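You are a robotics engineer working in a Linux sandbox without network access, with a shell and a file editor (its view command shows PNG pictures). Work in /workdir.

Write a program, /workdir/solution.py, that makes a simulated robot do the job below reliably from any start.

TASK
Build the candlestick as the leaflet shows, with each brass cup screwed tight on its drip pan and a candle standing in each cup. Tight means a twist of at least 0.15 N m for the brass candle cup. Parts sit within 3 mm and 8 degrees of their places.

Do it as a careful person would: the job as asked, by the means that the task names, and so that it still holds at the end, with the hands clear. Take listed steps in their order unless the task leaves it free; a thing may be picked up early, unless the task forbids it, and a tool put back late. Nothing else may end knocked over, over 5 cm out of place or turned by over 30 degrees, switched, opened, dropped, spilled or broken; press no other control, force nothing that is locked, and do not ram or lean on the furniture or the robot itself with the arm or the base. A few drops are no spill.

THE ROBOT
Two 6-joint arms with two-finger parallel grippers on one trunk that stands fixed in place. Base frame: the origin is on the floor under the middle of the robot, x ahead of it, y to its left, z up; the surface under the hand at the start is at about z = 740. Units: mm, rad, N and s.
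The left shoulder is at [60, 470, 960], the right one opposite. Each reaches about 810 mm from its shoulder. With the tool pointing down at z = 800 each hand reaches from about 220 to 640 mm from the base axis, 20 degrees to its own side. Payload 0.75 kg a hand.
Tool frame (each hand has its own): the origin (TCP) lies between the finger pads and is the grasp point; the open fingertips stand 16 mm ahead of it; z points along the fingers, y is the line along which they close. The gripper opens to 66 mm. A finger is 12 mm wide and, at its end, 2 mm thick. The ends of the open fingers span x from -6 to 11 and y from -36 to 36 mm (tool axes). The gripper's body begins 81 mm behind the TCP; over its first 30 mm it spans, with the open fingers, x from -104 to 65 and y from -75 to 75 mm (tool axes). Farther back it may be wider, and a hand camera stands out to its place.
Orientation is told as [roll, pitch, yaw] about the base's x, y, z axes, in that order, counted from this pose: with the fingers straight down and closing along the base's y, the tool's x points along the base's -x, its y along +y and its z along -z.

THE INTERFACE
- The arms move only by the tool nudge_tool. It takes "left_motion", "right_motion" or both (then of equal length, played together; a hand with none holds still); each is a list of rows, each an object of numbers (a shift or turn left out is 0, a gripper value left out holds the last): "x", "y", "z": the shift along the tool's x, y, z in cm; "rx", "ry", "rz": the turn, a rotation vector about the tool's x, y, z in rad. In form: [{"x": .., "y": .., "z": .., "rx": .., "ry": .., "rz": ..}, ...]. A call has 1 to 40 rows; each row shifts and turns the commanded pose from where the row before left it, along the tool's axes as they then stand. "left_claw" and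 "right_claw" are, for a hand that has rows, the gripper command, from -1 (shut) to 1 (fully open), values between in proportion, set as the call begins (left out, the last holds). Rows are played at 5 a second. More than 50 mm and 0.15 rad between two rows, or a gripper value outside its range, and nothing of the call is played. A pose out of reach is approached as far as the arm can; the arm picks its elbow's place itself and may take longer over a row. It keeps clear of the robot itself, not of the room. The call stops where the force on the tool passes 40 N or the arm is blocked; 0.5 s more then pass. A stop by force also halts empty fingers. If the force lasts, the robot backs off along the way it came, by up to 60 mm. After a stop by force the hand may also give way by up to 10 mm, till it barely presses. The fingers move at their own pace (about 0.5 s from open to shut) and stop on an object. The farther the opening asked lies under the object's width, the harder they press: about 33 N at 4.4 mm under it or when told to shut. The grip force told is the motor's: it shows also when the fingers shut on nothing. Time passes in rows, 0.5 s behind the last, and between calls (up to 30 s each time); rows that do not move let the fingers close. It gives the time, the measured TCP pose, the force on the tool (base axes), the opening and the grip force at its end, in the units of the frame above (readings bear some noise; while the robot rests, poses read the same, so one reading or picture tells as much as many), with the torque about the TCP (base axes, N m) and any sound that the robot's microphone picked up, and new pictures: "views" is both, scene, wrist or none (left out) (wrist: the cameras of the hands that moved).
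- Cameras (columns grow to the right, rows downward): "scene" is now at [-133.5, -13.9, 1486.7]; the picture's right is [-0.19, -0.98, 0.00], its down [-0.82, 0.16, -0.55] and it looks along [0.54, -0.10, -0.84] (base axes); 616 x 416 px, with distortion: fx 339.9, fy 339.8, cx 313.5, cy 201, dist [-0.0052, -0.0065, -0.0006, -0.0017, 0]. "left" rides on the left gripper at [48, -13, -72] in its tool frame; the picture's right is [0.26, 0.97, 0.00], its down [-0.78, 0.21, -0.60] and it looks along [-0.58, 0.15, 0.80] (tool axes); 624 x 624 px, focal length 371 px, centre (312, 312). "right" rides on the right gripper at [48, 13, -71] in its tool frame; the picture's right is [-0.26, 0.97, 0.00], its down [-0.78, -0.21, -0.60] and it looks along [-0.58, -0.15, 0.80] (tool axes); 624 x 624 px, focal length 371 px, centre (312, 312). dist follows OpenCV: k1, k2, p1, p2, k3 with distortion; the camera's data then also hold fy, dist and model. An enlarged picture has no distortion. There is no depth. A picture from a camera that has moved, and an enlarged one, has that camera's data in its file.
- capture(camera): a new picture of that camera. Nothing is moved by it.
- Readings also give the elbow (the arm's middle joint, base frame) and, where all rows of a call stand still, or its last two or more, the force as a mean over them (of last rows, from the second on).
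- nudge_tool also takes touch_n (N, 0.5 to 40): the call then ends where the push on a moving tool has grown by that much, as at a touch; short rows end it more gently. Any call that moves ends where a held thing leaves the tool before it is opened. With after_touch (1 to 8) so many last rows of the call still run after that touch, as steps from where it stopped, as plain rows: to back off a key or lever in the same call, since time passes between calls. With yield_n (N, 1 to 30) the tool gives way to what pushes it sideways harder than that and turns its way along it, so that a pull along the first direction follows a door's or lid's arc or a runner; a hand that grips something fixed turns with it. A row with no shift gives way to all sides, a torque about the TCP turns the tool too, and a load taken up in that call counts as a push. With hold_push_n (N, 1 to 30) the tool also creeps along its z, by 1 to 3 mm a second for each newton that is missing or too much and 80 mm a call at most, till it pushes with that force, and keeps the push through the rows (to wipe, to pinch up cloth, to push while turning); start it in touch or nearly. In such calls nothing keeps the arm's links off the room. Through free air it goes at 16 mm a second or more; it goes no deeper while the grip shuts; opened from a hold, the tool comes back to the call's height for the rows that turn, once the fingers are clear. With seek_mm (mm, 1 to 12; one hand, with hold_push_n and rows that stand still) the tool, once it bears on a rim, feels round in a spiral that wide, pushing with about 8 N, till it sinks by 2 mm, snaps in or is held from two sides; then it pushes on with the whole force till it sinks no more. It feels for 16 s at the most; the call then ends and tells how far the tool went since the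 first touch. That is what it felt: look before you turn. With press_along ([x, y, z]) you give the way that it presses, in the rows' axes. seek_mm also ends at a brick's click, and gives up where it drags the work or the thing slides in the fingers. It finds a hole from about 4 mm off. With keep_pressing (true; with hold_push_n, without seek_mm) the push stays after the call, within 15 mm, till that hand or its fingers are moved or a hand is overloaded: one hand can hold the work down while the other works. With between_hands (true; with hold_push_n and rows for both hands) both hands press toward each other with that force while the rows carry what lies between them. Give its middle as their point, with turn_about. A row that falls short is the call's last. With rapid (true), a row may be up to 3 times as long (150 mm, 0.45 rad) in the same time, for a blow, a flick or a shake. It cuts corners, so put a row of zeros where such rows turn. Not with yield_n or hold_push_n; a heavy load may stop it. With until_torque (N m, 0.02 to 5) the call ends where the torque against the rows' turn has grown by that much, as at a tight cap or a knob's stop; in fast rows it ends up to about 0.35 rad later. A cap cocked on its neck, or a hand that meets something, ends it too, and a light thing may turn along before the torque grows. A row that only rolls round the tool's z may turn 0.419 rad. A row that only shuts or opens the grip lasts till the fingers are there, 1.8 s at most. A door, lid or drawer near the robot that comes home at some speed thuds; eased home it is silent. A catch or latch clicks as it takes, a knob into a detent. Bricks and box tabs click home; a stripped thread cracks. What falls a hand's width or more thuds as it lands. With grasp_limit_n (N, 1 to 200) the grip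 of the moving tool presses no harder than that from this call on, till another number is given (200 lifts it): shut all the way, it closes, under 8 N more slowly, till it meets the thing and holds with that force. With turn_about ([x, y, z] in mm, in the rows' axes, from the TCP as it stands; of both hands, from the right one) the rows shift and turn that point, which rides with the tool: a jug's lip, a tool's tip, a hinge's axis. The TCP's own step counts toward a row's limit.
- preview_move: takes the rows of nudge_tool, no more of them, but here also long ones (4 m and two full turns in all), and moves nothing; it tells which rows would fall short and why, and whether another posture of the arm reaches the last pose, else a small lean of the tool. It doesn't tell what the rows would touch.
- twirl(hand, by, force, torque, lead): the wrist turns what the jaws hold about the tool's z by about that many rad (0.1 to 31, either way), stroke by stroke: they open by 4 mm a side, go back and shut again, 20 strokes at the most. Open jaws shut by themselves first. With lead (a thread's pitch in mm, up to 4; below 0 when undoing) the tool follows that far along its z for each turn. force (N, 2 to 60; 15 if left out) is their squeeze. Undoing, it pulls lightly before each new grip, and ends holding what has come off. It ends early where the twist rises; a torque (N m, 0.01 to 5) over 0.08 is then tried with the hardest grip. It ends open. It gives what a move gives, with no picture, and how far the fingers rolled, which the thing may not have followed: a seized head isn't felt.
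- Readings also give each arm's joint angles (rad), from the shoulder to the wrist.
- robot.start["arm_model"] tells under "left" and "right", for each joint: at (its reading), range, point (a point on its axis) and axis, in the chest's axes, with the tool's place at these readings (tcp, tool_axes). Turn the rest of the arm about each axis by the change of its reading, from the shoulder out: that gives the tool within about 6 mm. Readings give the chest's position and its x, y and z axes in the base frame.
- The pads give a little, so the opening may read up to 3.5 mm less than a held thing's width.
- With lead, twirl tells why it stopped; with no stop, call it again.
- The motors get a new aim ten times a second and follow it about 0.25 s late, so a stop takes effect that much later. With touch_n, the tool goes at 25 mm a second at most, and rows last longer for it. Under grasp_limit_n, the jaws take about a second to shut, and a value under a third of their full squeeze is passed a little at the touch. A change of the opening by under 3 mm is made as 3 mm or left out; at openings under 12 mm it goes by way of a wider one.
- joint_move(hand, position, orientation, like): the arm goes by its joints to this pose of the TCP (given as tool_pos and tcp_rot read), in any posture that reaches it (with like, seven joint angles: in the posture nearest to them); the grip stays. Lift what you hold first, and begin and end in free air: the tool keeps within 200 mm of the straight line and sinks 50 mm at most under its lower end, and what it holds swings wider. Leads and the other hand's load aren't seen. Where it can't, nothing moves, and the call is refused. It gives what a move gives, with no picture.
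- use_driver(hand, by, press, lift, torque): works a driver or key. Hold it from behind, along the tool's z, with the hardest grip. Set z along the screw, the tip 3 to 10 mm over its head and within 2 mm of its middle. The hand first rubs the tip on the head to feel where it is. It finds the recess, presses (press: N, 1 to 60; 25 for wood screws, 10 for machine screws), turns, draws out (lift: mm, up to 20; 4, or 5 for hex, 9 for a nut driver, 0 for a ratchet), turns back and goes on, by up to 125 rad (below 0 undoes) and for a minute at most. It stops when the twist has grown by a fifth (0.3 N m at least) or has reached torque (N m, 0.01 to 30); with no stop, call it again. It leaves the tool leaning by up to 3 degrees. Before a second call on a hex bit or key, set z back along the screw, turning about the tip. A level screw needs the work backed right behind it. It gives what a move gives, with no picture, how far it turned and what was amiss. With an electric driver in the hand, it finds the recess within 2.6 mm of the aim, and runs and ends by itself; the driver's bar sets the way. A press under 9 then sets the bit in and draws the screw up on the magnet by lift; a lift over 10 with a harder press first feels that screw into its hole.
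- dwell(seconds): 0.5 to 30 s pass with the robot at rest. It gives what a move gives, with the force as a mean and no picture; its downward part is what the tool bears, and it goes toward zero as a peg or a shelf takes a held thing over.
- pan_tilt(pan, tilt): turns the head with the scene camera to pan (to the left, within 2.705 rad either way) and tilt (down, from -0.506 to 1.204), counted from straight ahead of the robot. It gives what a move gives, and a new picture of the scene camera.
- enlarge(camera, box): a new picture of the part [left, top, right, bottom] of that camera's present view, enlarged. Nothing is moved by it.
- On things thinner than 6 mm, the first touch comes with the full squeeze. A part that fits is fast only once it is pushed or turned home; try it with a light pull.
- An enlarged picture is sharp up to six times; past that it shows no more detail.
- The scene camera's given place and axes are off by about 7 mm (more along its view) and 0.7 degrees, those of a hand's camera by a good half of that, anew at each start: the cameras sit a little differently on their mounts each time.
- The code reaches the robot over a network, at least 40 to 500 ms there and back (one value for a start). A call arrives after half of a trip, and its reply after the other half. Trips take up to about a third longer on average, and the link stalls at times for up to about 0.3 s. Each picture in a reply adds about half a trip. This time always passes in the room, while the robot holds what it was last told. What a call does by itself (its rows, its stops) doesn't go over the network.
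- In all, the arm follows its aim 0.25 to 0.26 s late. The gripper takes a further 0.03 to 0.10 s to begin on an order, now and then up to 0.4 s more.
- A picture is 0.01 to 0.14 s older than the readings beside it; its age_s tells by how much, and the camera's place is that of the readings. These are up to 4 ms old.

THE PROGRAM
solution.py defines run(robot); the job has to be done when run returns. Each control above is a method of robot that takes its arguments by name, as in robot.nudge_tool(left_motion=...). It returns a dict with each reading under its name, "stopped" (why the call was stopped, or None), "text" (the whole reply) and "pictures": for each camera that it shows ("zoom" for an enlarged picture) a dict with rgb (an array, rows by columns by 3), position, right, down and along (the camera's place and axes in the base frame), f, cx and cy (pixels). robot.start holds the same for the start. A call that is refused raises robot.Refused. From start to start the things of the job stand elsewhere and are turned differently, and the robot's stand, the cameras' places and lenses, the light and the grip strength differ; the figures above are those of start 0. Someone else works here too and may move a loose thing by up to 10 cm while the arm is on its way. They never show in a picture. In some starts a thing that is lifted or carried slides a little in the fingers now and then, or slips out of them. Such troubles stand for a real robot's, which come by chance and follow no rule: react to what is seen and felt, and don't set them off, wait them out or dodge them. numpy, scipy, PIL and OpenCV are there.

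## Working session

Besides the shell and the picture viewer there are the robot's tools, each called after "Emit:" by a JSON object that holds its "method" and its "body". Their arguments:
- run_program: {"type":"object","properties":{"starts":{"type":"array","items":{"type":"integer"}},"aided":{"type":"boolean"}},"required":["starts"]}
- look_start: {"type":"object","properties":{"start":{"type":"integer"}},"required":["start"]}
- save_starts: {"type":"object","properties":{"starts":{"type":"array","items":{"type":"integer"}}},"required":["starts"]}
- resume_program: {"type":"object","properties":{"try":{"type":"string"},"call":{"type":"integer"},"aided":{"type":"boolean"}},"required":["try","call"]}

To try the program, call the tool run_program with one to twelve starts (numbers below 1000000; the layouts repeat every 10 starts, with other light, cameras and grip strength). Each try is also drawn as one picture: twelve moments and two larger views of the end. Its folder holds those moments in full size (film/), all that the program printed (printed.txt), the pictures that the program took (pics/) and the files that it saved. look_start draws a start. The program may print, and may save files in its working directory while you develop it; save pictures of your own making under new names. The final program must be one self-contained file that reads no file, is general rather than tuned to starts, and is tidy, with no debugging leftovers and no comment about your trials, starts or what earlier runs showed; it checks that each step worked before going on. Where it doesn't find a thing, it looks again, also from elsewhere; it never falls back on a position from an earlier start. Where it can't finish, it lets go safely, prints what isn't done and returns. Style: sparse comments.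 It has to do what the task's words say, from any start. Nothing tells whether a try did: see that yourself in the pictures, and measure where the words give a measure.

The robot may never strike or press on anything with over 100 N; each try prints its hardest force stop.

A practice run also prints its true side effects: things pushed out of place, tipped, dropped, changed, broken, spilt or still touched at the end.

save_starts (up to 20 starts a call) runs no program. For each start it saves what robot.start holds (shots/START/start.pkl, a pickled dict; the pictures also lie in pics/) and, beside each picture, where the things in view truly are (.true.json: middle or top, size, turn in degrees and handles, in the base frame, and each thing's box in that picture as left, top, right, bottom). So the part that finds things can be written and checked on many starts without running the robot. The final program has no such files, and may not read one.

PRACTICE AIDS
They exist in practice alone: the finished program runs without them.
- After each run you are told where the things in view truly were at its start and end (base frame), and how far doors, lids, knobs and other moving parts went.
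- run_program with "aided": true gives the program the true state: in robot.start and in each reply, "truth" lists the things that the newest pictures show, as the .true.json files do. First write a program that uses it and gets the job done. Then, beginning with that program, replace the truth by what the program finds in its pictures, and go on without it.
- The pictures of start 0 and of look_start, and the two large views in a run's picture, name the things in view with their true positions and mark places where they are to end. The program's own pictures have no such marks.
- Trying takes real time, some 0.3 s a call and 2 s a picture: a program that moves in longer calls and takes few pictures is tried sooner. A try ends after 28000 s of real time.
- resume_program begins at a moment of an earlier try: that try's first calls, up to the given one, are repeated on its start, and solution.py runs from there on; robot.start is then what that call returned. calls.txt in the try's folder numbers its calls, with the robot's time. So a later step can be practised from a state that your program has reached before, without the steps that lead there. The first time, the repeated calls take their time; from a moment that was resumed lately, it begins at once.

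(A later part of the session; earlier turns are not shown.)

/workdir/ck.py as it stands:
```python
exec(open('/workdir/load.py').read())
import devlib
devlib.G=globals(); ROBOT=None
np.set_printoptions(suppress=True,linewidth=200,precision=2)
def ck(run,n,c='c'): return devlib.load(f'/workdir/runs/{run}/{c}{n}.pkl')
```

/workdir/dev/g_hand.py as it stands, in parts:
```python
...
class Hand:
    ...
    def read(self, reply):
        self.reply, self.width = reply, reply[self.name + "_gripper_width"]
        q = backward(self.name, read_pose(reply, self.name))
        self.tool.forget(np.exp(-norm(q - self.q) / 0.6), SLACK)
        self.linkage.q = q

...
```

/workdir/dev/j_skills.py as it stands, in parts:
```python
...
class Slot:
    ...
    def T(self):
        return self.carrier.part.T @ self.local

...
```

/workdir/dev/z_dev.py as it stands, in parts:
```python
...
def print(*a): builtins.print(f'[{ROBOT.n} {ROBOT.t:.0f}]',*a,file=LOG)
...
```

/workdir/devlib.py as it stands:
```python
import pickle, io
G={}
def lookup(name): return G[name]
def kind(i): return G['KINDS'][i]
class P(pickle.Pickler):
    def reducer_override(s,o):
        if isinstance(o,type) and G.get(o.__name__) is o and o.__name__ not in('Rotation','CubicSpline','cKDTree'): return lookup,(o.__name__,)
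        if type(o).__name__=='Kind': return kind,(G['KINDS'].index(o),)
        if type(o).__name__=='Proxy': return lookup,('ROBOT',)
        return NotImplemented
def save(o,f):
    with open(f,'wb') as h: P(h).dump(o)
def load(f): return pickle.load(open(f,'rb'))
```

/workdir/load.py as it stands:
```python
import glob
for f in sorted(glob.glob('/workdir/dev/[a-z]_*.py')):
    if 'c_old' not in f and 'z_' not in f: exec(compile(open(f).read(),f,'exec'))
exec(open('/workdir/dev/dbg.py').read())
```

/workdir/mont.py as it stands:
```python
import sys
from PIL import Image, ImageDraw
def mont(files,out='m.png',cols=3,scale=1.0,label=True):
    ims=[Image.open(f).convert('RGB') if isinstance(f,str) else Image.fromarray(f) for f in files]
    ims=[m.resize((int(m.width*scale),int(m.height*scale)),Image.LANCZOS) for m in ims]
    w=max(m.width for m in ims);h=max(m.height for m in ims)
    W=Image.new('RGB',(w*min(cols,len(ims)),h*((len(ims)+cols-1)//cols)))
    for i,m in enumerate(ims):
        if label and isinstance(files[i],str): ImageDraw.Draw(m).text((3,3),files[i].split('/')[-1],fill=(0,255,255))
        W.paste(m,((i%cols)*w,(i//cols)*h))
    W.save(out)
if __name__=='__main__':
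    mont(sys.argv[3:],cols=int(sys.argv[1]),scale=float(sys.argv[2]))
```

```bash
cd /workdir; grep "^\[56[3-8] " runs/021_start6/log.txt | cut -c1-260; cd runs/021_start6; python3 ../../mont.py 3 0.75 o152.jpg o162.jpg o267.jpg o565.jpg o575.jpg o584.jpg; ls o15*; mv m.png ../../ 2>/dev/null; ls film
```

```text
[563 1008]   roll 5.39 -> 2.68 M 0.08 
[564 1010]   grip 36 -> 36.3 0.0
[565 1013]   roll -5.39 -> -2.69 M 0.03 
[565 1013]   look l cup0.98/135 d[-0.1  0.4 -0.7] r[ 0.  -0.1  0.2] lon0.96 foo0.83 pan0.86 cup0.93 can0.00!
[565 1013]   sink True 0.3,0.2,-2.7 Fz 0.8
[566 1015]   grip 0 -> 26.1 33.0
[567 1018]   roll 5.39 -> 1.41 M -0.32 stopped in r
[568 1019]   roll 0.09 -> 1.46 M 0.17 
o15.jpg
o151.jpg
o153.jpg
00_0s.png
01_85s.png
02_121s.png
03_210s.png
04_339s.png
05_465s.png
06_713s.png
07_924s.png
08_1137s.png
09_1401s.png
10_1641s.png
11_1942s.pngTraceback (most recent call last):
  File "/workdir/runs/021_start6/../../mont.py", line 13, in <module>
    mont(sys.argv[3:],cols=int(sys.argv[1]),scale=float(sys.argv[2]))
    ~~~~^^^^^^^^^^^^^^^^^^^^^^^^^^^^^^^^^^^^^^^^^^^^^^^^^^^^^^^^^^^^^
  File "/workdir/runs/021_start6/../../mont.py", line 4, in mont
    ims=[Image.open(f).convert('RGB') if isinstance(f,str) else Image.fromarray(f) for f in files]
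         ~~~~~~~~~~^^^
    fp = builtins.open(filename, "rb")
FileNotFoundError: [Errno 2] No such file or directory: 'o152.jpg'
```

View /workdir/m.png

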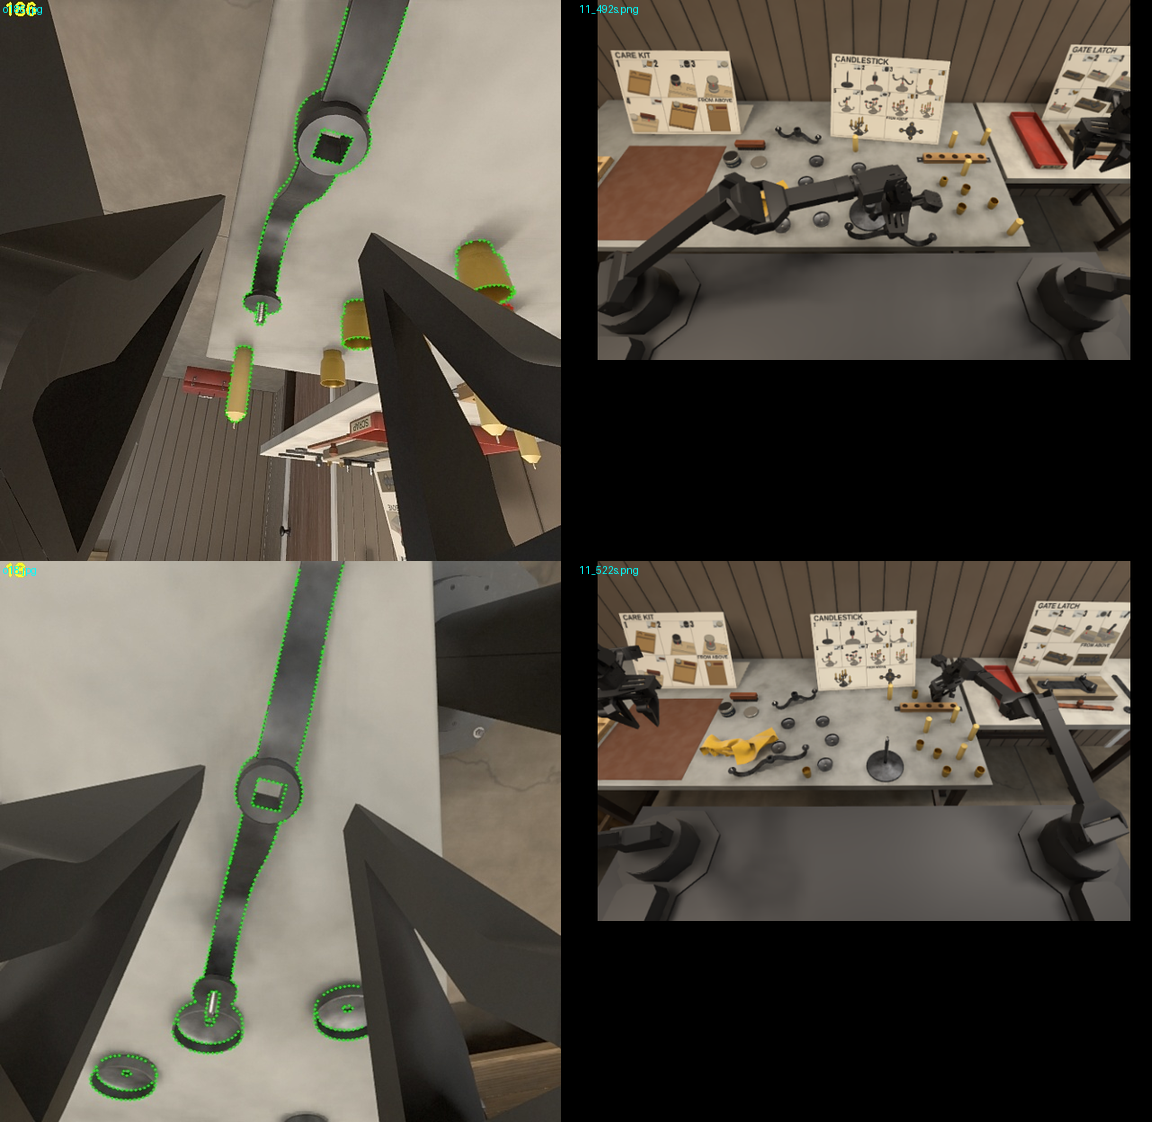

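```bash
cd /workdir; rm m.png; R=runs/021_start6; python3 mont.py 3 0.7 $R/o153.jpg $R/o162.jpg $R/o267.jpg $R/o565.jpg $R/o575.jpg $R/o584.jpg; python3 - <<'E'
exec(open('/workdir/ck.py').read())
for n in (565,575):
    j,h,s=ck('021_start6',n,'k'); print(n,h.T[:3,3],h.q,h.reply['left_ft_force'],h.reply['left_wrist_torque'])
E
```

```text
565 [377.44 122.22 847.92] [-0.83 -0.84  1.32 -0.03  1.07 -2.69] [-0.4, 1.1, 0.8] [-0.06, 0.02, 0.03]
575 [387.56 134.24 847.15] [-0.81 -0.84  1.32 -0.01  1.07 -2.68] [1.2, -1.1, 0.3] [0.12, 0.13, -0.02]
```

View /workdir/m.png

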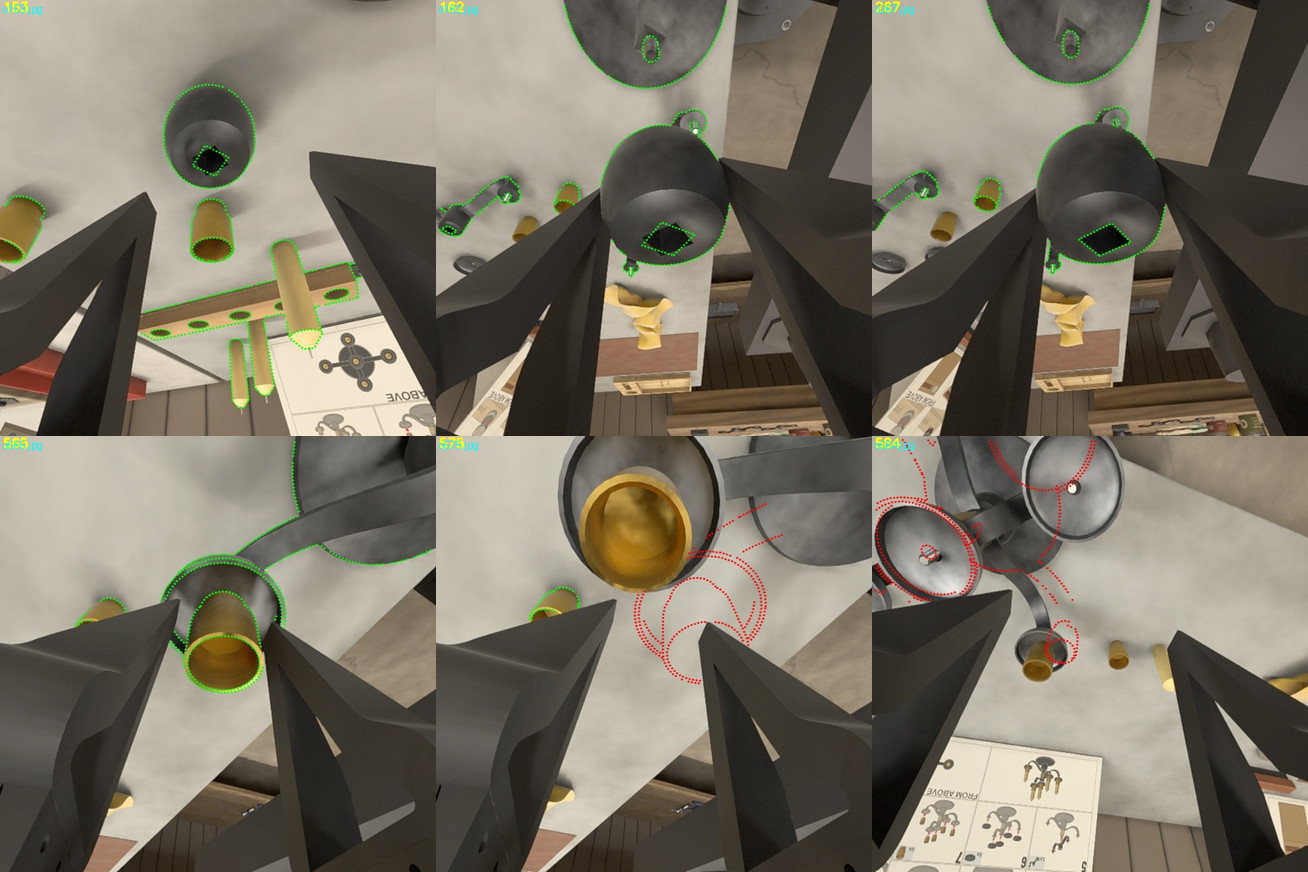

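```bash
cd /workdir; wc -l dev/*.py; cat dev/a_core.py dev/b_arm.py
```

```text
    92 dev/a_core.py
    63 dev/b_arm.py
    52 dev/base0.py
    54 dev/c_old.py
   134 dev/c_shapes.py
   243 dev/d_edges.py
    13 dev/dbg.py
   207 dev/e_find.py
   133 dev/f_belief.py
   163 dev/g_hand.py
   180 dev/h_plan.py
   159 dev/i_eyes.py
   287 dev/j_skills.py
   325 dev/k_plan.py
   207 dev/l_job.py
   117 dev/z_dev.py
  2429 total
"""Builds the candlestick: foot, ball, long arm, spacer, short arm, pans, cups, candles."""
from collections import namedtuple
from functools import lru_cache

import cv2
import numpy as np
from scipy.interpolate import CubicSpline
from scipy.spatial import cKDTree
from scipy.spatial.transform import Rotation

TABLE = 740.0
UP = np.array([0.0, 0.0, 1.0])
HANDS = ("left", "right")


# ---------------------------------------------------------------- geometry

def rot_x(a):
    c, s = np.cos(a), np.sin(a)
    return np.array([[1, 0, 0], [0, c, -s], [0, s, c]])


def rot_y(a):
    c, s = np.cos(a), np.sin(a)
    return np.array([[c, 0, s], [0, 1, 0], [-s, 0, c]])


def rot_z(a):
    c, s = np.cos(a), np.sin(a)
    return np.array([[c, -s, 0], [s, c, 0], [0, 0, 1]])


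def rot_exp(w):
    return cv2.Rodrigues(np.asarray(w, float))[0]


def rot_log(R):
    return Rotation.from_matrix(R).as_rotvec()


def frame(p=(0, 0, 0), R=None):
    T = np.eye(4)
    T[:3, 3] = p
    if R is not None:
        T[:3, :3] = R
    return T


def inv(T):
    return frame(-T[:3, :3].T @ T[:3, 3], T[:3, :3].T)


def apply(T, X):
    return np.asarray(X, float) @ T[:3, :3].T + T[:3, 3]


def twist(v):
    return frame(v[:3], rot_exp(v[3:]))


def untwist(T):
    return np.r_[T[:3, 3], rot_log(T[:3, :3])]


def shifted(T, d):
    return frame(T[:3, 3] + d, T[:3, :3])


def blend(A, B, s):
    w = rot_log(A[:3, :3].T @ B[:3, :3])
    return frame(A[:3, 3] + s * (B[:3, 3] - A[:3, 3]), A[:3, :3] @ rot_exp(s * w))


def norm(v):
    return float(np.linalg.norm(v))


def unit(v):
    return np.asarray(v, float) / max(norm(v), 1e-9)


def wrap(a, period=2 * np.pi):
    return (a + period / 2) % period - period / 2


def heading(v):
    return float(np.arctan2(v[1], v[0]))


def flat(az):
    return np.array([np.cos(az), np.sin(az), 0.0])


# ---------------------------------------------------------------- kinematics

SHOULDER = {"left": np.array([60.0, 470.0, 960.0]), "right": np.array([60.0, -470.0, 960.0])}
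UPPER, FORE, WRIST = 305.9, 300.0, 200.0
ELBOW_OFFSET = 0.1974
DOWNWARD = np.diag([-1.0, 1.0, -1.0])
FLANGE = rot_y(np.pi / 2)
LOWEST = np.array([-2.6, -2.9, 0.22, -2.5, 0.22, -2.9])
HIGHEST = np.array([2.6, -0.17, 2.75, 2.5, 2.1, 2.9])


def turns(axis, angles):
    """Rotation matrices about one coordinate axis, for an array of angles."""
    i, j = (axis + 1) % 3, (axis + 2) % 3
    R = np.zeros(np.shape(angles) + (3, 3))
    R[..., axis, axis] = 1
    R[..., i, i] = R[..., j, j] = np.cos(angles)
    R[..., j, i] = np.sin(angles)
    R[..., i, j] = -R[..., j, i]
    return R


def frames(p, R):
    T = np.zeros(np.broadcast_shapes(np.shape(p)[:-1], np.shape(R)[:-2]) + (4, 4))
    T[..., :3, :3], T[..., :3, 3], T[..., 3, 3] = R, p, 1
    return T


def links(hand, q):
    """Elbow, wrist centre and tool frame for joint angles (swing, upper arm, elbow, roll, pitch, roll)."""
    swing = turns(2, q[..., 0])
    elbow = SHOULDER[hand] + UPPER * (swing @ turns(1, q[..., 1]))[..., 0]
    fore = swing @ turns(1, q[..., 1] + q[..., 2])
    wrist = elbow + FORE * fore[..., 0]
    R = fore @ turns(0, q[..., 3]) @ turns(1, q[..., 4]) @ turns(0, q[..., 5]) @ FLANGE
    return elbow, wrist, frames(wrist + WRIST * R[..., 2], R)


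def forward(hand, q):
    return links(hand, q)[2]


def backward(hand, T):
    """Joint angles for tool frames; out of reach the elbow comes out straight."""
    w = T[..., :3, 3] - WRIST * T[..., :3, 2] - SHOULDER[hand]
    far = np.linalg.norm(w, axis=-1)
    d = np.clip(far, 50, UPPER + FORE - 1e-3)
    swing = np.arctan2(w[..., 1], w[..., 0])
    upper = -np.arcsin(w[..., 2] / far) - np.arccos((UPPER ** 2 + d ** 2 - FORE ** 2) / (2 * UPPER * d))
    bend = np.arccos((d ** 2 - UPPER ** 2 - FORE ** 2) / (2 * UPPER * FORE))
    M = turns(1, -upper - bend) @ turns(2, -swing) @ T[..., :3, :3] @ FLANGE.T
    return np.stack([swing, upper, bend, np.arctan2(M[..., 1, 0], -M[..., 2, 0]),
                     np.arccos(np.clip(M[..., 0, 0], -1, 1)), np.arctan2(M[..., 0, 1], M[..., 0, 2])], -1)


def leeway(q):
    """Distance to the nearest joint limit; below zero the posture is not used."""
    return np.minimum(q - LOWEST, HIGHEST - q).min(-1)


def read_pose(reply, hand):
    return frame(reply[hand + "_tool_pos"], Rotation.from_euler("xyz", reply[hand + "_tcp_rot"]).as_matrix() @ DOWNWARD)
```

```bash
cd /workdir; cat dev/c_shapes.py dev/f_belief.py
```

```text
# ---------------------------------------------------------------- shapes of the parts

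IRON, BRASS, WAX, STEEL, BLACK, LINE = range(6)


def ring(r, z, n=32, x=0.0, phase=0.0):
    a = phase + np.arange(n) * 2 * np.pi / n
    return np.stack([x + r * np.cos(a), r * np.sin(a), np.full(n, float(z))], 1)


def square(side, z):
    return ring(side / np.sqrt(2), z, 4, phase=np.pi / 4)


def lathe(profile, n=32, x=0.0):
    return np.vstack([ring(r, z, n, x) for r, z in profile])


def grid(xs, ys, zs):
    return np.array([(x, y, z) for x in xs for y in ys for z in zs], float)


def balls(centres, r):
    return np.c_[centres, np.full(len(centres), float(r))]


def column(r, low, high, x=0.0):
    return balls([(x, 0, z) for z in np.linspace(low, high, int((high - low) / r) + 2)], r)


class Shape:
    """Convex pieces (points, stuff) and inner outlines (points, piece, side they show on, near or far half, pixels per mm needed)."""

    def __init__(self, pieces, loops=(), roughness=0.1):
        self.V = np.vstack([p[0] for p in list(pieces) + list(loops)])
        ends = np.cumsum([0] + [len(p[0]) for p in list(pieces) + list(loops)])
        spans = list(zip(ends[:-1], ends[1:]))
        self.pieces = [(a, b, p[1]) for (a, b), p in zip(spans, pieces)]
        self.loops = [(a, b) + tuple(p[1:]) for (a, b), p in zip(spans[len(pieces):], loops)]
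        self.middle = (self.V.min(0) + self.V.max(0)) / 2
        self.radius = float(np.linalg.norm(self.V - self.middle, axis=1).max())
        self.stuff, self.roughness = pieces[0][1], roughness


class Kind:
    """A kind of part: its shape, spheres that cover it, its turn symmetry (0: round) and where the fingers take it.

    grip is (height on the axis, how far ahead of the TCP that point lies, width, turns of the closing line in degrees).
    """

    def __init__(self, name, shape, spheres, symmetry, grip, count=1, side=None):
        self.name, self.shape, self.spheres, self.symmetry = name, shape, np.vstack(spheres), symmetry
        self.grip, self.count, self.side = grip, count, side
        self.height = float(shape.V[:, 2].max())


def stud(top, length, x=0.0):
    return lathe([(2.89, top - length), (2.89, top - 1.0), (2.09, top)], 12, x), STEEL


def arm_kind(name, low, high, reach, seat, top, path, grip):
    """The origin is under the hub; the path is the middle line of one strap."""
    pieces = [(lathe([(10.5, 0), (12.9, 2.36), (12.9, high - low - 1.6), (11.3, high - low)], 24), IRON)]
    path = np.array(path) - [0, low]
    k = np.r_[0, np.cumsum(np.linalg.norm(np.diff(path, axis=0), axis=1) ** 0.5)]
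    line = CubicSpline(k, path, bc_type="natural")(np.linspace(0, k[-1], 13))
    along = np.gradient(line, axis=0, edge_order=2)
    across = along[:, ::-1] * [-1, 1] / np.linalg.norm(along, axis=1)[:, None]
    seat, top = seat - low, top - low
    spheres = [column(13.5, 7, high - low - 7)]
    for s in (1, -1):
        cuts = [[[s * q[0], y, q[1]] for q in (p + 2.24 * n, p - 2.24 * n) for y in (-7.8, 7.8)] for p, n in zip(line, across)]
        pieces += [(np.array(a + b), IRON) for a, b in zip(cuts, cuts[1:])]
        pieces += [(lathe([(7.8, seat - 7.1), (11.9, seat - 3.1), (11.9, seat)], 24, s * reach), IRON), stud(top, top - seat, s * reach)]
        spheres += [balls(np.c_[s * line[1:, 0], np.zeros(12), line[1:, 1]], 8.5),
                    [(s * reach, 0, seat - 5, 12), (s * reach, 0, top - 5, 5)]]
    kind = Kind(name, Shape(pieces, [(square(10.84, high - low), 0, 1, 0, 0)]), spheres, 2, grip, side=8.0)
    kind.reach, kind.seat, kind.hub, kind.stud = reach, seat, high - low, top - seat
    return kind


ROUND = range(0, 360, 15)
POST_TOP, POST_SQUARE, POST_BASE = 157.4, 138.0, 22.0
FOOT = Kind("foot", Shape([(lathe([(63.2, 0), (62.7, 6.9), (45, 14.0), (25, 19.9), (12, POST_BASE)], 48), IRON),
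                           (np.vstack([square(9.63, POST_BASE), square(9.63, POST_SQUARE), square(5.62, 143.1)]), IRON),
                           stud(POST_TOP, 14.3)]),
            [balls(ring(50, -2, 20), 14.5), balls(ring(28, -2, 8), 22), [(0, 0, 0, 24)], column(7, 26, 151)],
            4, (70, 0, 9.6, range(0, 360, 90)))
BALL = Kind("ball", Shape([(lathe([(14.3, 0), (17.1, 5), (19.3, 10), (20.2, 15), (20.8, 20), (20.2, 25), (19.6, 30),
                                   (16.3, 37.4), (7.7, 40)]), IRON)], [(square(10.8, 40), 0, 1, 0, 0)]),
            [[(0, 0, 20, 22)]], 4, (20, 10, 41, ROUND), side=20.6)
SPACER = Kind("spacer", Shape([(lathe(zip((11, 12.5, 13.1, 13.3, 13.5, 13.3, 13.1, 12.5, 11), np.linspace(0, 34, 9)), 8), BRASS)],
                              [(square(10.85, 34), 0, 1, 0, 0)]),
              [column(14, 8, 26)], 4, (18, 6, 25, np.arange(22.5, 360, 45)), side=12.4)
LONG = arm_kind("long arm", 30.04, 46.6, 117.9, 44.55, 57.4, [(10, 38.6), (25, 36), (45, 21.6), (65, 7.5), (85, 2.7), (105.3, 9),
                                                              (114.7, 22), (118, 39)], (8.5, 9, 25.8, (0, 180)))
SHORT = arm_kind("short arm", 22.04, 54.6, 81.9, 34.7, 47.2, [(10, 30.9), (20, 28.2), (34, 15), (47, 5.1), (60, 1.9), (75.7, 9),
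                                                              (80.4, 19), (82.2, 30)], (24, 8, 25.8, ROUND))
PAN = Kind("pan", Shape([(lathe([(14, 0), (25.05, 2.8), (26.1, 10.8)]), IRON)],
                        [(ring(24.5, 10.8), 0, 1, 0, 2), (ring(26.1, 10.8), 0, 1, 1, 2), (ring(23.6, 4.55), 0, 1, -1, 0),
                         (ring(3.63, 2.9, 12), 0, 1, 0, 0)]),
           [balls(ring(18, 5, 10), 9), [(0, 0, 2, 9)]], 0, (8, 11.5, 52, ROUND), 5)
CUP = Kind("cup", Shape([(lathe([(10.3, 0), (10.3, 6.9)], 24), BRASS), (lathe([(10.3, 6.9), (13.1, 11.9), (13.3, 34.4)], 24), BRASS)],
                        [(ring(12, 34.4, 24), 1, 1, 0, 0)]),
           [column(14, 9, 26)], 0, (24, 6.5, 26.5, ROUND), 5, side=13.3)
CANDLE = Kind("candle", Shape([(lathe([(9, 0), (10.4, 4), (10.4, 71.9), (4.1, 78.9)], 24), WAX)], [(ring(10.4, 71.9, 24), 0, 1, 1, 0)]),
              [column(11, 8, 72), [(0, 0, 82, 4)]], 0, (58, 2, 20.8, ROUND), 5, side=10.4)
RACK = Kind("rack", Shape([(grid(np.clip((x - 24, x + 24), -114.5, 114.5), (-17.8, 17.8), (0, 20)), WAX) for x in range(-96, 97, 48)]
                          + [(grid((s * 114.5, s * 136.5), (-12, 12), (0, 3)), IRON) for s in (1, -1)],
                          [(ring(11.2, 20, 16, 48 * (k - 2)), k, 1, 0, 0) for k in range(5)], roughness=1.2),
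            [balls(grid(np.linspace(-108.5, 108.5, 21), (-11.8, 11.8), (5, 14)), 6), balls(grid(np.linspace(-108.5, 108.5, 15), [0], [14]), 6),
             balls(grid((-131, -120, 120, 131), (-6, 6), [-1]), 7)], 2, None)
LEAFLET = Kind("leaflet", Shape([(grid((0, 2), (-210, 210), (1, 297)) @ rot_y(np.pi / 6).T, STEEL)], roughness=2.0),
               [balls(grid([27], range(-200, 201, 25), range(10, 290, 25)) @ rot_y(np.pi / 6).T, 30)], 1, None)
KINDS = (FOOT, BALL, LONG, SPACER, SHORT, PAN, CUP, CANDLE, RACK, LEAFLET)


def section(z, back, front, inner, outer):
    return [[x, y, z] for x in (back, front) for y in (inner, outer)]


def jaws(width, *sections):
    return Shape([(np.array(sum(piece, [])) * [1, s, 1] + [0, s * width / 2, 0], BLACK) for s in (1, -1) for piece in sections])


def blades(width):
    return jaws(width, (section(16, -5, 5, -0.05, 1.5), [[-23.7, 4.9, -38], [14.8, 4.9, -38], [16.3, 23.5, -38], [-23.7, 23.5, -38]]))


def roots(width):
    return jaws(width, (section(-36, -23, 15, 4.5, 24), section(-40, -24.5, 18, 4.5, 27), section(-47, -26.5, 21, 4.5, 30),
                        section(-54, -29, 21, 5, 31), section(-60, -31, 17, 5, 32)),
                (section(-60, -31, 17, 5, 32), section(-78, -31, 15, 5, 32)))

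# ---------------------------------------------------------------- one Kalman filter over hands, cameras and parts

def adjoint(T):
    A = np.kron(np.eye(2), T[:3, :3])
    A[:3, 3:] = np.cross(T[:3, 3], T[:3, :3].T).T
    return A


def variances(*sigmas):
    return np.diag(np.square(sigmas))


class Belief:
    def __init__(self):
        self.P, self.nodes = np.zeros((0, 0)), []

    def add(self, node, size):
        self.nodes.append(node)
        self.P = np.pad(self.P, (0, size))
        return slice(len(self.P) - size, len(self.P))

    def between(self, viewer, node):
        """Frame of the node in the viewer's, its Jacobian and its covariance."""
        T = inv(viewer.T) @ node.T
        A = node.jacobian() - adjoint(inv(T)) @ viewer.jacobian()
        return T, A, A @ self.P @ A.T

    def fuse(self, viewer, node, fit, noise, gate=np.inf):
        T, A, S = self.between(viewer, node)
        gain = np.linalg.inv(np.eye(6) + fit.H @ (S + noise))
        pull = gain @ (fit.H @ untwist(inv(T) @ fit.T) + fit.v)
        if pull @ (S + noise) @ pull > gate:
            return False
        PA = self.P @ A.T
        for n in self.nodes:
            n.correct(PA[n.at] @ pull)
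        self.P -= PA @ gain @ fit.H @ PA.T
        self.P = (self.P + self.P.T) / 2
        return True


class Node:
    """A frame told in its parent's, or in the base frame."""

    def __init__(self, belief, parent, local, cov):
        self.belief, self.at = belief, belief.add(self, 6)
        self.put(parent, local, cov)

    def put(self, parent, local, cov):
        self.parent, self.local = parent, local
        self.belief.P[self.at] = self.belief.P[:, self.at] = 0
        self.loosen(cov)

    def loosen(self, cov):
        self.belief.P[self.at, self.at] += cov

    def forget(self, keep, cov):
        """Lets an error that wanders with the posture decay towards zero."""
        self.local = twist(keep * untwist(self.local))
        self.belief.P[self.at] *= keep
        self.belief.P[:, self.at] *= keep
        self.loosen((1 - keep ** 2) * cov)

    def correct(self, d):
        self.local = self.local @ twist(d)

    @property
    def T(self):
        return self.local if self.parent is None else self.parent.T @ self.local

    def jacobian(self):
        J = np.zeros((6, len(self.belief.P))) if self.parent is None else adjoint(inv(self.local)) @ self.parent.jacobian()
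        J[:, self.at] += np.eye(6)
        return J


class Linkage:
    """An arm whose joints' zeros and whose shoulder lie a little off."""

    def __init__(self, belief, hand):
        self.belief, self.hand, self.at = belief, hand, belief.add(self, 9)
        self.q, self.bias = np.zeros(6), np.zeros(9)
        belief.P[self.at, self.at] = variances(0.02, 0.006, 0.008, 0.05, 0.03, 0.05, 4, 4, 3)

    def correct(self, d):
        self.bias = self.bias + d

    def pose(self, q):
        T = forward(self.hand, q + self.bias[:6])
        T[..., :3, 3] += self.bias[6:]
        return T

    def solve(self, T):
        return backward(self.hand, frames(T[..., :3, 3] - self.bias[6:], T[..., :3, :3])) - self.bias[:6]

    @property
    def T(self):
        return self.pose(self.q)

    def jacobian(self):
        J, T = np.zeros((6, len(self.belief.P))), self.T
        D = inv(T) @ self.pose(self.q + 1e-6 * np.eye(6))
        J[:, self.at] = np.c_[np.c_[D[:, :3, 3], D[:, 2, 1], D[:, 0, 2], D[:, 1, 0]].T / 1e-6, np.r_[T[:3, :3].T, np.zeros((3, 3))]]
        return J


class Part(Node):
    """A part: on the table (no parent), in a hand, or on the candlestick."""

    def __init__(self, belief, kind):
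        super().__init__(belief, None, np.eye(4), np.zeros((6, 6)))
        self.kind, self.known, self.mounted, self.turn_known = kind, False, False, False

    def lay(self, T, shift, turn):
        self.put(None, T, in_own_axes(T, (shift, shift, 0.15, 0.003, 0.003, turn if self.kind.symmetry or rest_of(T) == LYING else 0.003)))
        self.known, self.mounted = True, False

    @property
    def spheres(self):
        return spheres_at(self.kind, self.T)

    @property
    def middle(self):
        return apply(self.T, self.kind.shape.middle)


def model_noise(view, shape, T):
    """What a fit may be off by, because the shape is known only so well."""
    sight = T[:3, :3].T @ apply(T, shape.middle)
    error = shape.roughness + 0.3 * norm(sight) / view.f
    depth = np.r_[sight * error / shape.radius, 0, 0, 0]
    return variances(*[error] * 3, *[1.5 * error / shape.radius] * 3) + np.outer(depth, depth)
```

```bash
cd /workdir; cat dev/g_hand.py
```

```text
# ---------------------------------------------------------------- moving a hand

class Trouble(Exception):
    """A step did not go as planned."""


SLACK = variances(0.3, 0.3, 0.3, 0.0012, 0.0012, 0.0012)


class Hand:
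    """Plays joint paths as rows, with the joints' friction fed forward."""

    def __init__(self, robot, belief, name):
        self.robot, self.name, self.held = robot, name, None
        self.linkage = Linkage(belief, name)
        self.flange = Node(belief, self.linkage, frame((2.7, 0, 0)), variances(1.5, 1.5, 1.5, 0.005, 0.005, 0.005))
        self.tool = Node(belief, self.flange, np.eye(4), SLACK)
        self.command = read_pose(robot.start, name)
        mount = inv(self.command @ self.flange.local) @ View.of(robot.start["pictures"][name]).T
        self.camera = Node(belief, self.tool, mount, variances(5, 5, 7, 0.006, 0.006, 0.006))
        self.side, self.trim, self.opening = np.zeros(6, int), np.zeros(6), 66.0
        self.read(robot.start)

    def read(self, reply):
        self.reply, self.width = reply, reply[self.name + "_gripper_width"]
        q = backward(self.name, read_pose(reply, self.name))
        self.tool.forget(np.exp(-norm(q - self.q) / 0.6), SLACK)
        self.linkage.q = q

    @property
    def q(self):
        return self.linkage.q

    @property
    def T(self):
        return self.tool.T

    def pose(self, q):
        return self.linkage.pose(q) @ self.flange.local @ self.tool.local

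    def solve(self, T):
        return self.linkage.solve(T @ inv(self.flange.local @ self.tool.local))

    def lead(self, q, side):
        """How far the command has to lead each joint while it goes up (side 1) or down (side 0)."""
        reach = UPPER * np.cos(q[1]) + FORE * np.cos(q[1] + q[2])
        leads = np.array([[-2.3, -3 - 0.085 * reach, -13.5, -2.5, -4, -3], [2.3, 1.5, 1.5, 2.5, 1, 3]]) / 1000
        return leads[side, np.arange(6)] + self.trim

    def timed(self, path, pace):
        """The joint path cut into rows, eased at both ends."""
        path = np.vstack([self.q] + list(path))
        dense = np.vstack([np.linspace(a, b, int(np.abs(b - a).max() / 0.05) + 2) for a, b in zip(path, path[1:])])
        T = forward(self.name, dense)
        turn = np.linalg.norm(np.diff(T[:, :3, :3], axis=0), axis=(1, 2)) / np.sqrt(2)
        effort = np.maximum(np.linalg.norm(np.diff(T[:, :3, 3], axis=0), axis=1) / 42, turn / 0.135)
        total = np.r_[0, np.cumsum(np.maximum(effort, np.abs(np.diff(dense, axis=0)).max(1) / 0.17) + 1e-9)] / pace
        steps = np.ones(int(total[-1] + 0.8) + 1)
        steps[0] *= 0.6
        steps[-1] *= 0.3
        at = np.cumsum(steps) * total[-1] / steps.sum()
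        return np.stack([np.interp(at, total, dense[:, j]) for j in range(6)], 1)

    def rows_to(self, T):
        move = untwist(inv(self.command) @ T)
        count, rows, start = int(max(norm(move[:3]) / 49, norm(move[3:]) / 0.148)) + 1, [], self.command
        for k in range(1, count + 1):
            following = blend(start, T, k / count)
            d = untwist(inv(self.command) @ following) * [0.1, 0.1, 0.1, 1, 1, 1]
            rows.append(dict(zip(("x", "y", "z", "rx", "ry", "rz"), map(float, d))))
            self.command = following
        return rows

    def play(self, rows, opening=None, look=False, **options):
        self.opening = self.opening if opening is None else float(np.clip(opening, 0, 66))
        for first in range(0, len(rows), 40):
            views = {"views": "wrist"} if look and first + 40 >= len(rows) else {}
            self.read(self.robot.nudge_tool(**{self.name + "_motion": rows[first:first + 40],
                                               self.name + "_claw": self.opening / 33 - 1}, **views, **options))
            if self.reply["stopped"]:
                self.command = read_pose(self.reply, self.name)
                break
        return self.reply["stopped"]

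    def follow(self, path, pace=1.0, opening=None, look=False, free=True):
        """Goes through the joint path; in free air, what is missed at its end trims the leads."""
        u, last, moved, rows = backward(self.name, self.command), self.q, np.zeros(6, bool), []
        for q in self.timed(path, pace):
            going = np.abs(q - last) > 4e-4
            self.side, last = np.where(going, q > last, self.side), np.where(going, q, last)
            moved |= going
            rows += self.rows_to(forward(self.name, np.where(moved, q + self.lead(q, self.side), u)))
        stopped = self.play(rows + [{"z": 0.0}] * (2 if look else 1), opening, look)
        miss = q - self.q
        if stopped:
            raise Trouble("the %s hand was stopped: %s" % (self.name, stopped))
        if free:
            self.trim += moved * np.clip(miss, -0.03, 0.03)

    def line(self, A, B):
        """Joint path of a straight move of the tool."""
        count = int(max(norm(B[:3, 3] - A[:3, 3]) / 12, norm(rot_log(A[:3, :3].T @ B[:3, :3])) / 0.08)) + 1
        return self.solve(np.array([blend(A, B, k / count) for k in range(1, count + 1)]))

    def go(self, T, pace=0.5, **options):
        path = self.line(self.T, T)
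        if leeway(path).min() < -0.12:
            raise Trouble("a move is beyond the %s hand's reach" % self.name)
        self.follow(path, pace, **options)

    def grip(self, opening, look=False):
        self.play([{"z": 0.0}] * 3, opening, look)
        return self.width

    def step(self, dq, look=False):
        """A short move of the joints, on top of the present command."""
        side = np.where(np.abs(dq) > 3e-4, dq > 0, self.side)
        u = backward(self.name, self.command) + dq + self.lead(self.q, side) - self.lead(self.q, self.side)
        if side[1] > self.side[1]:
            u[1] = min(u[1], self.q[1] + dq[1] + 0.008)
        self.side = side
        start, end = self.command, forward(self.name, u)
        rows = self.rows_to(blend(start, end, 0.6)) + self.rows_to(end)
        if self.play(rows + [{"z": 0.0}], look=look):
            raise Trouble("the %s hand was stopped: %s" % (self.name, self.reply["stopped"]))

    def descent(self, point, down, sideways):
        """The joint step that lowers a point of the tool and shifts it; the big joints are not reversed for a little."""
        dq = self.solve(shifted(self.T, -down * UP)) - self.q
        J = ((self.pose(self.q + 1e-5 * np.eye(6)) - self.T) @ np.r_[point, 1])[:, :3].T / 1e-5
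        weights = np.array([0.2, 0, 0, 1, 1, 0])
        for j in (1, 2):
            if (dq[j] > 0) != self.side[j] and abs(J[2, j] * dq[j]) < 0.45 * down:
                dq[3 - j] += np.clip(dq[j] * J[2, j] / J[2, 3 - j], -0.005, 0.005)
                dq[j] = 0
                break
        miss, J = sideways[:2] - J[:2] @ dq, J[:2] * weights
        return dq + np.clip(J.T @ np.linalg.solve(J @ J.T + 100 * np.eye(2), miss) * weights, -0.02, 0.02)

    def sink(self, point, target, stride=3.5, within=None, give=6.0):
        """Lowers a point of the tool to the target in short steps, steering if `within` is given; false if it is held up."""
        lag = 0.0
        for _ in range(int((apply(self.T, point) - target)[2] / stride) + 5):
            miss = target - apply(self.T, point)
            if miss[2] > -0.8 and (within is None or norm(miss[:2]) < within):
                break
            down = -miss[2] / np.ceil((-miss[2] - 0.79) / stride) if miss[2] <= -0.8 else 0.0
            self.step(self.descent(point, down, miss * (0.8 if within else 0)))
            lag = max(0.0, lag + down + (apply(self.T, point) - target)[2] + miss[2])
            if lag > give:
                return False
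        return True

    def roll(self, angle, pace=1.0, rest=0, **options):
        """Turns the last joint alone."""
        count = int(abs(angle) / (0.41 * pace)) + 1
        self.command = self.command @ frame(R=rot_z(angle))
        self.side[5] = angle > 0
        self.play([{"rz": float(angle / count)}] * count + [{"z": 0.0}] * rest, **options)

    def felt_twist(self):
        return -float(np.dot(self.reply[self.name + "_wrist_torque"], self.T[:3, 2]))
```

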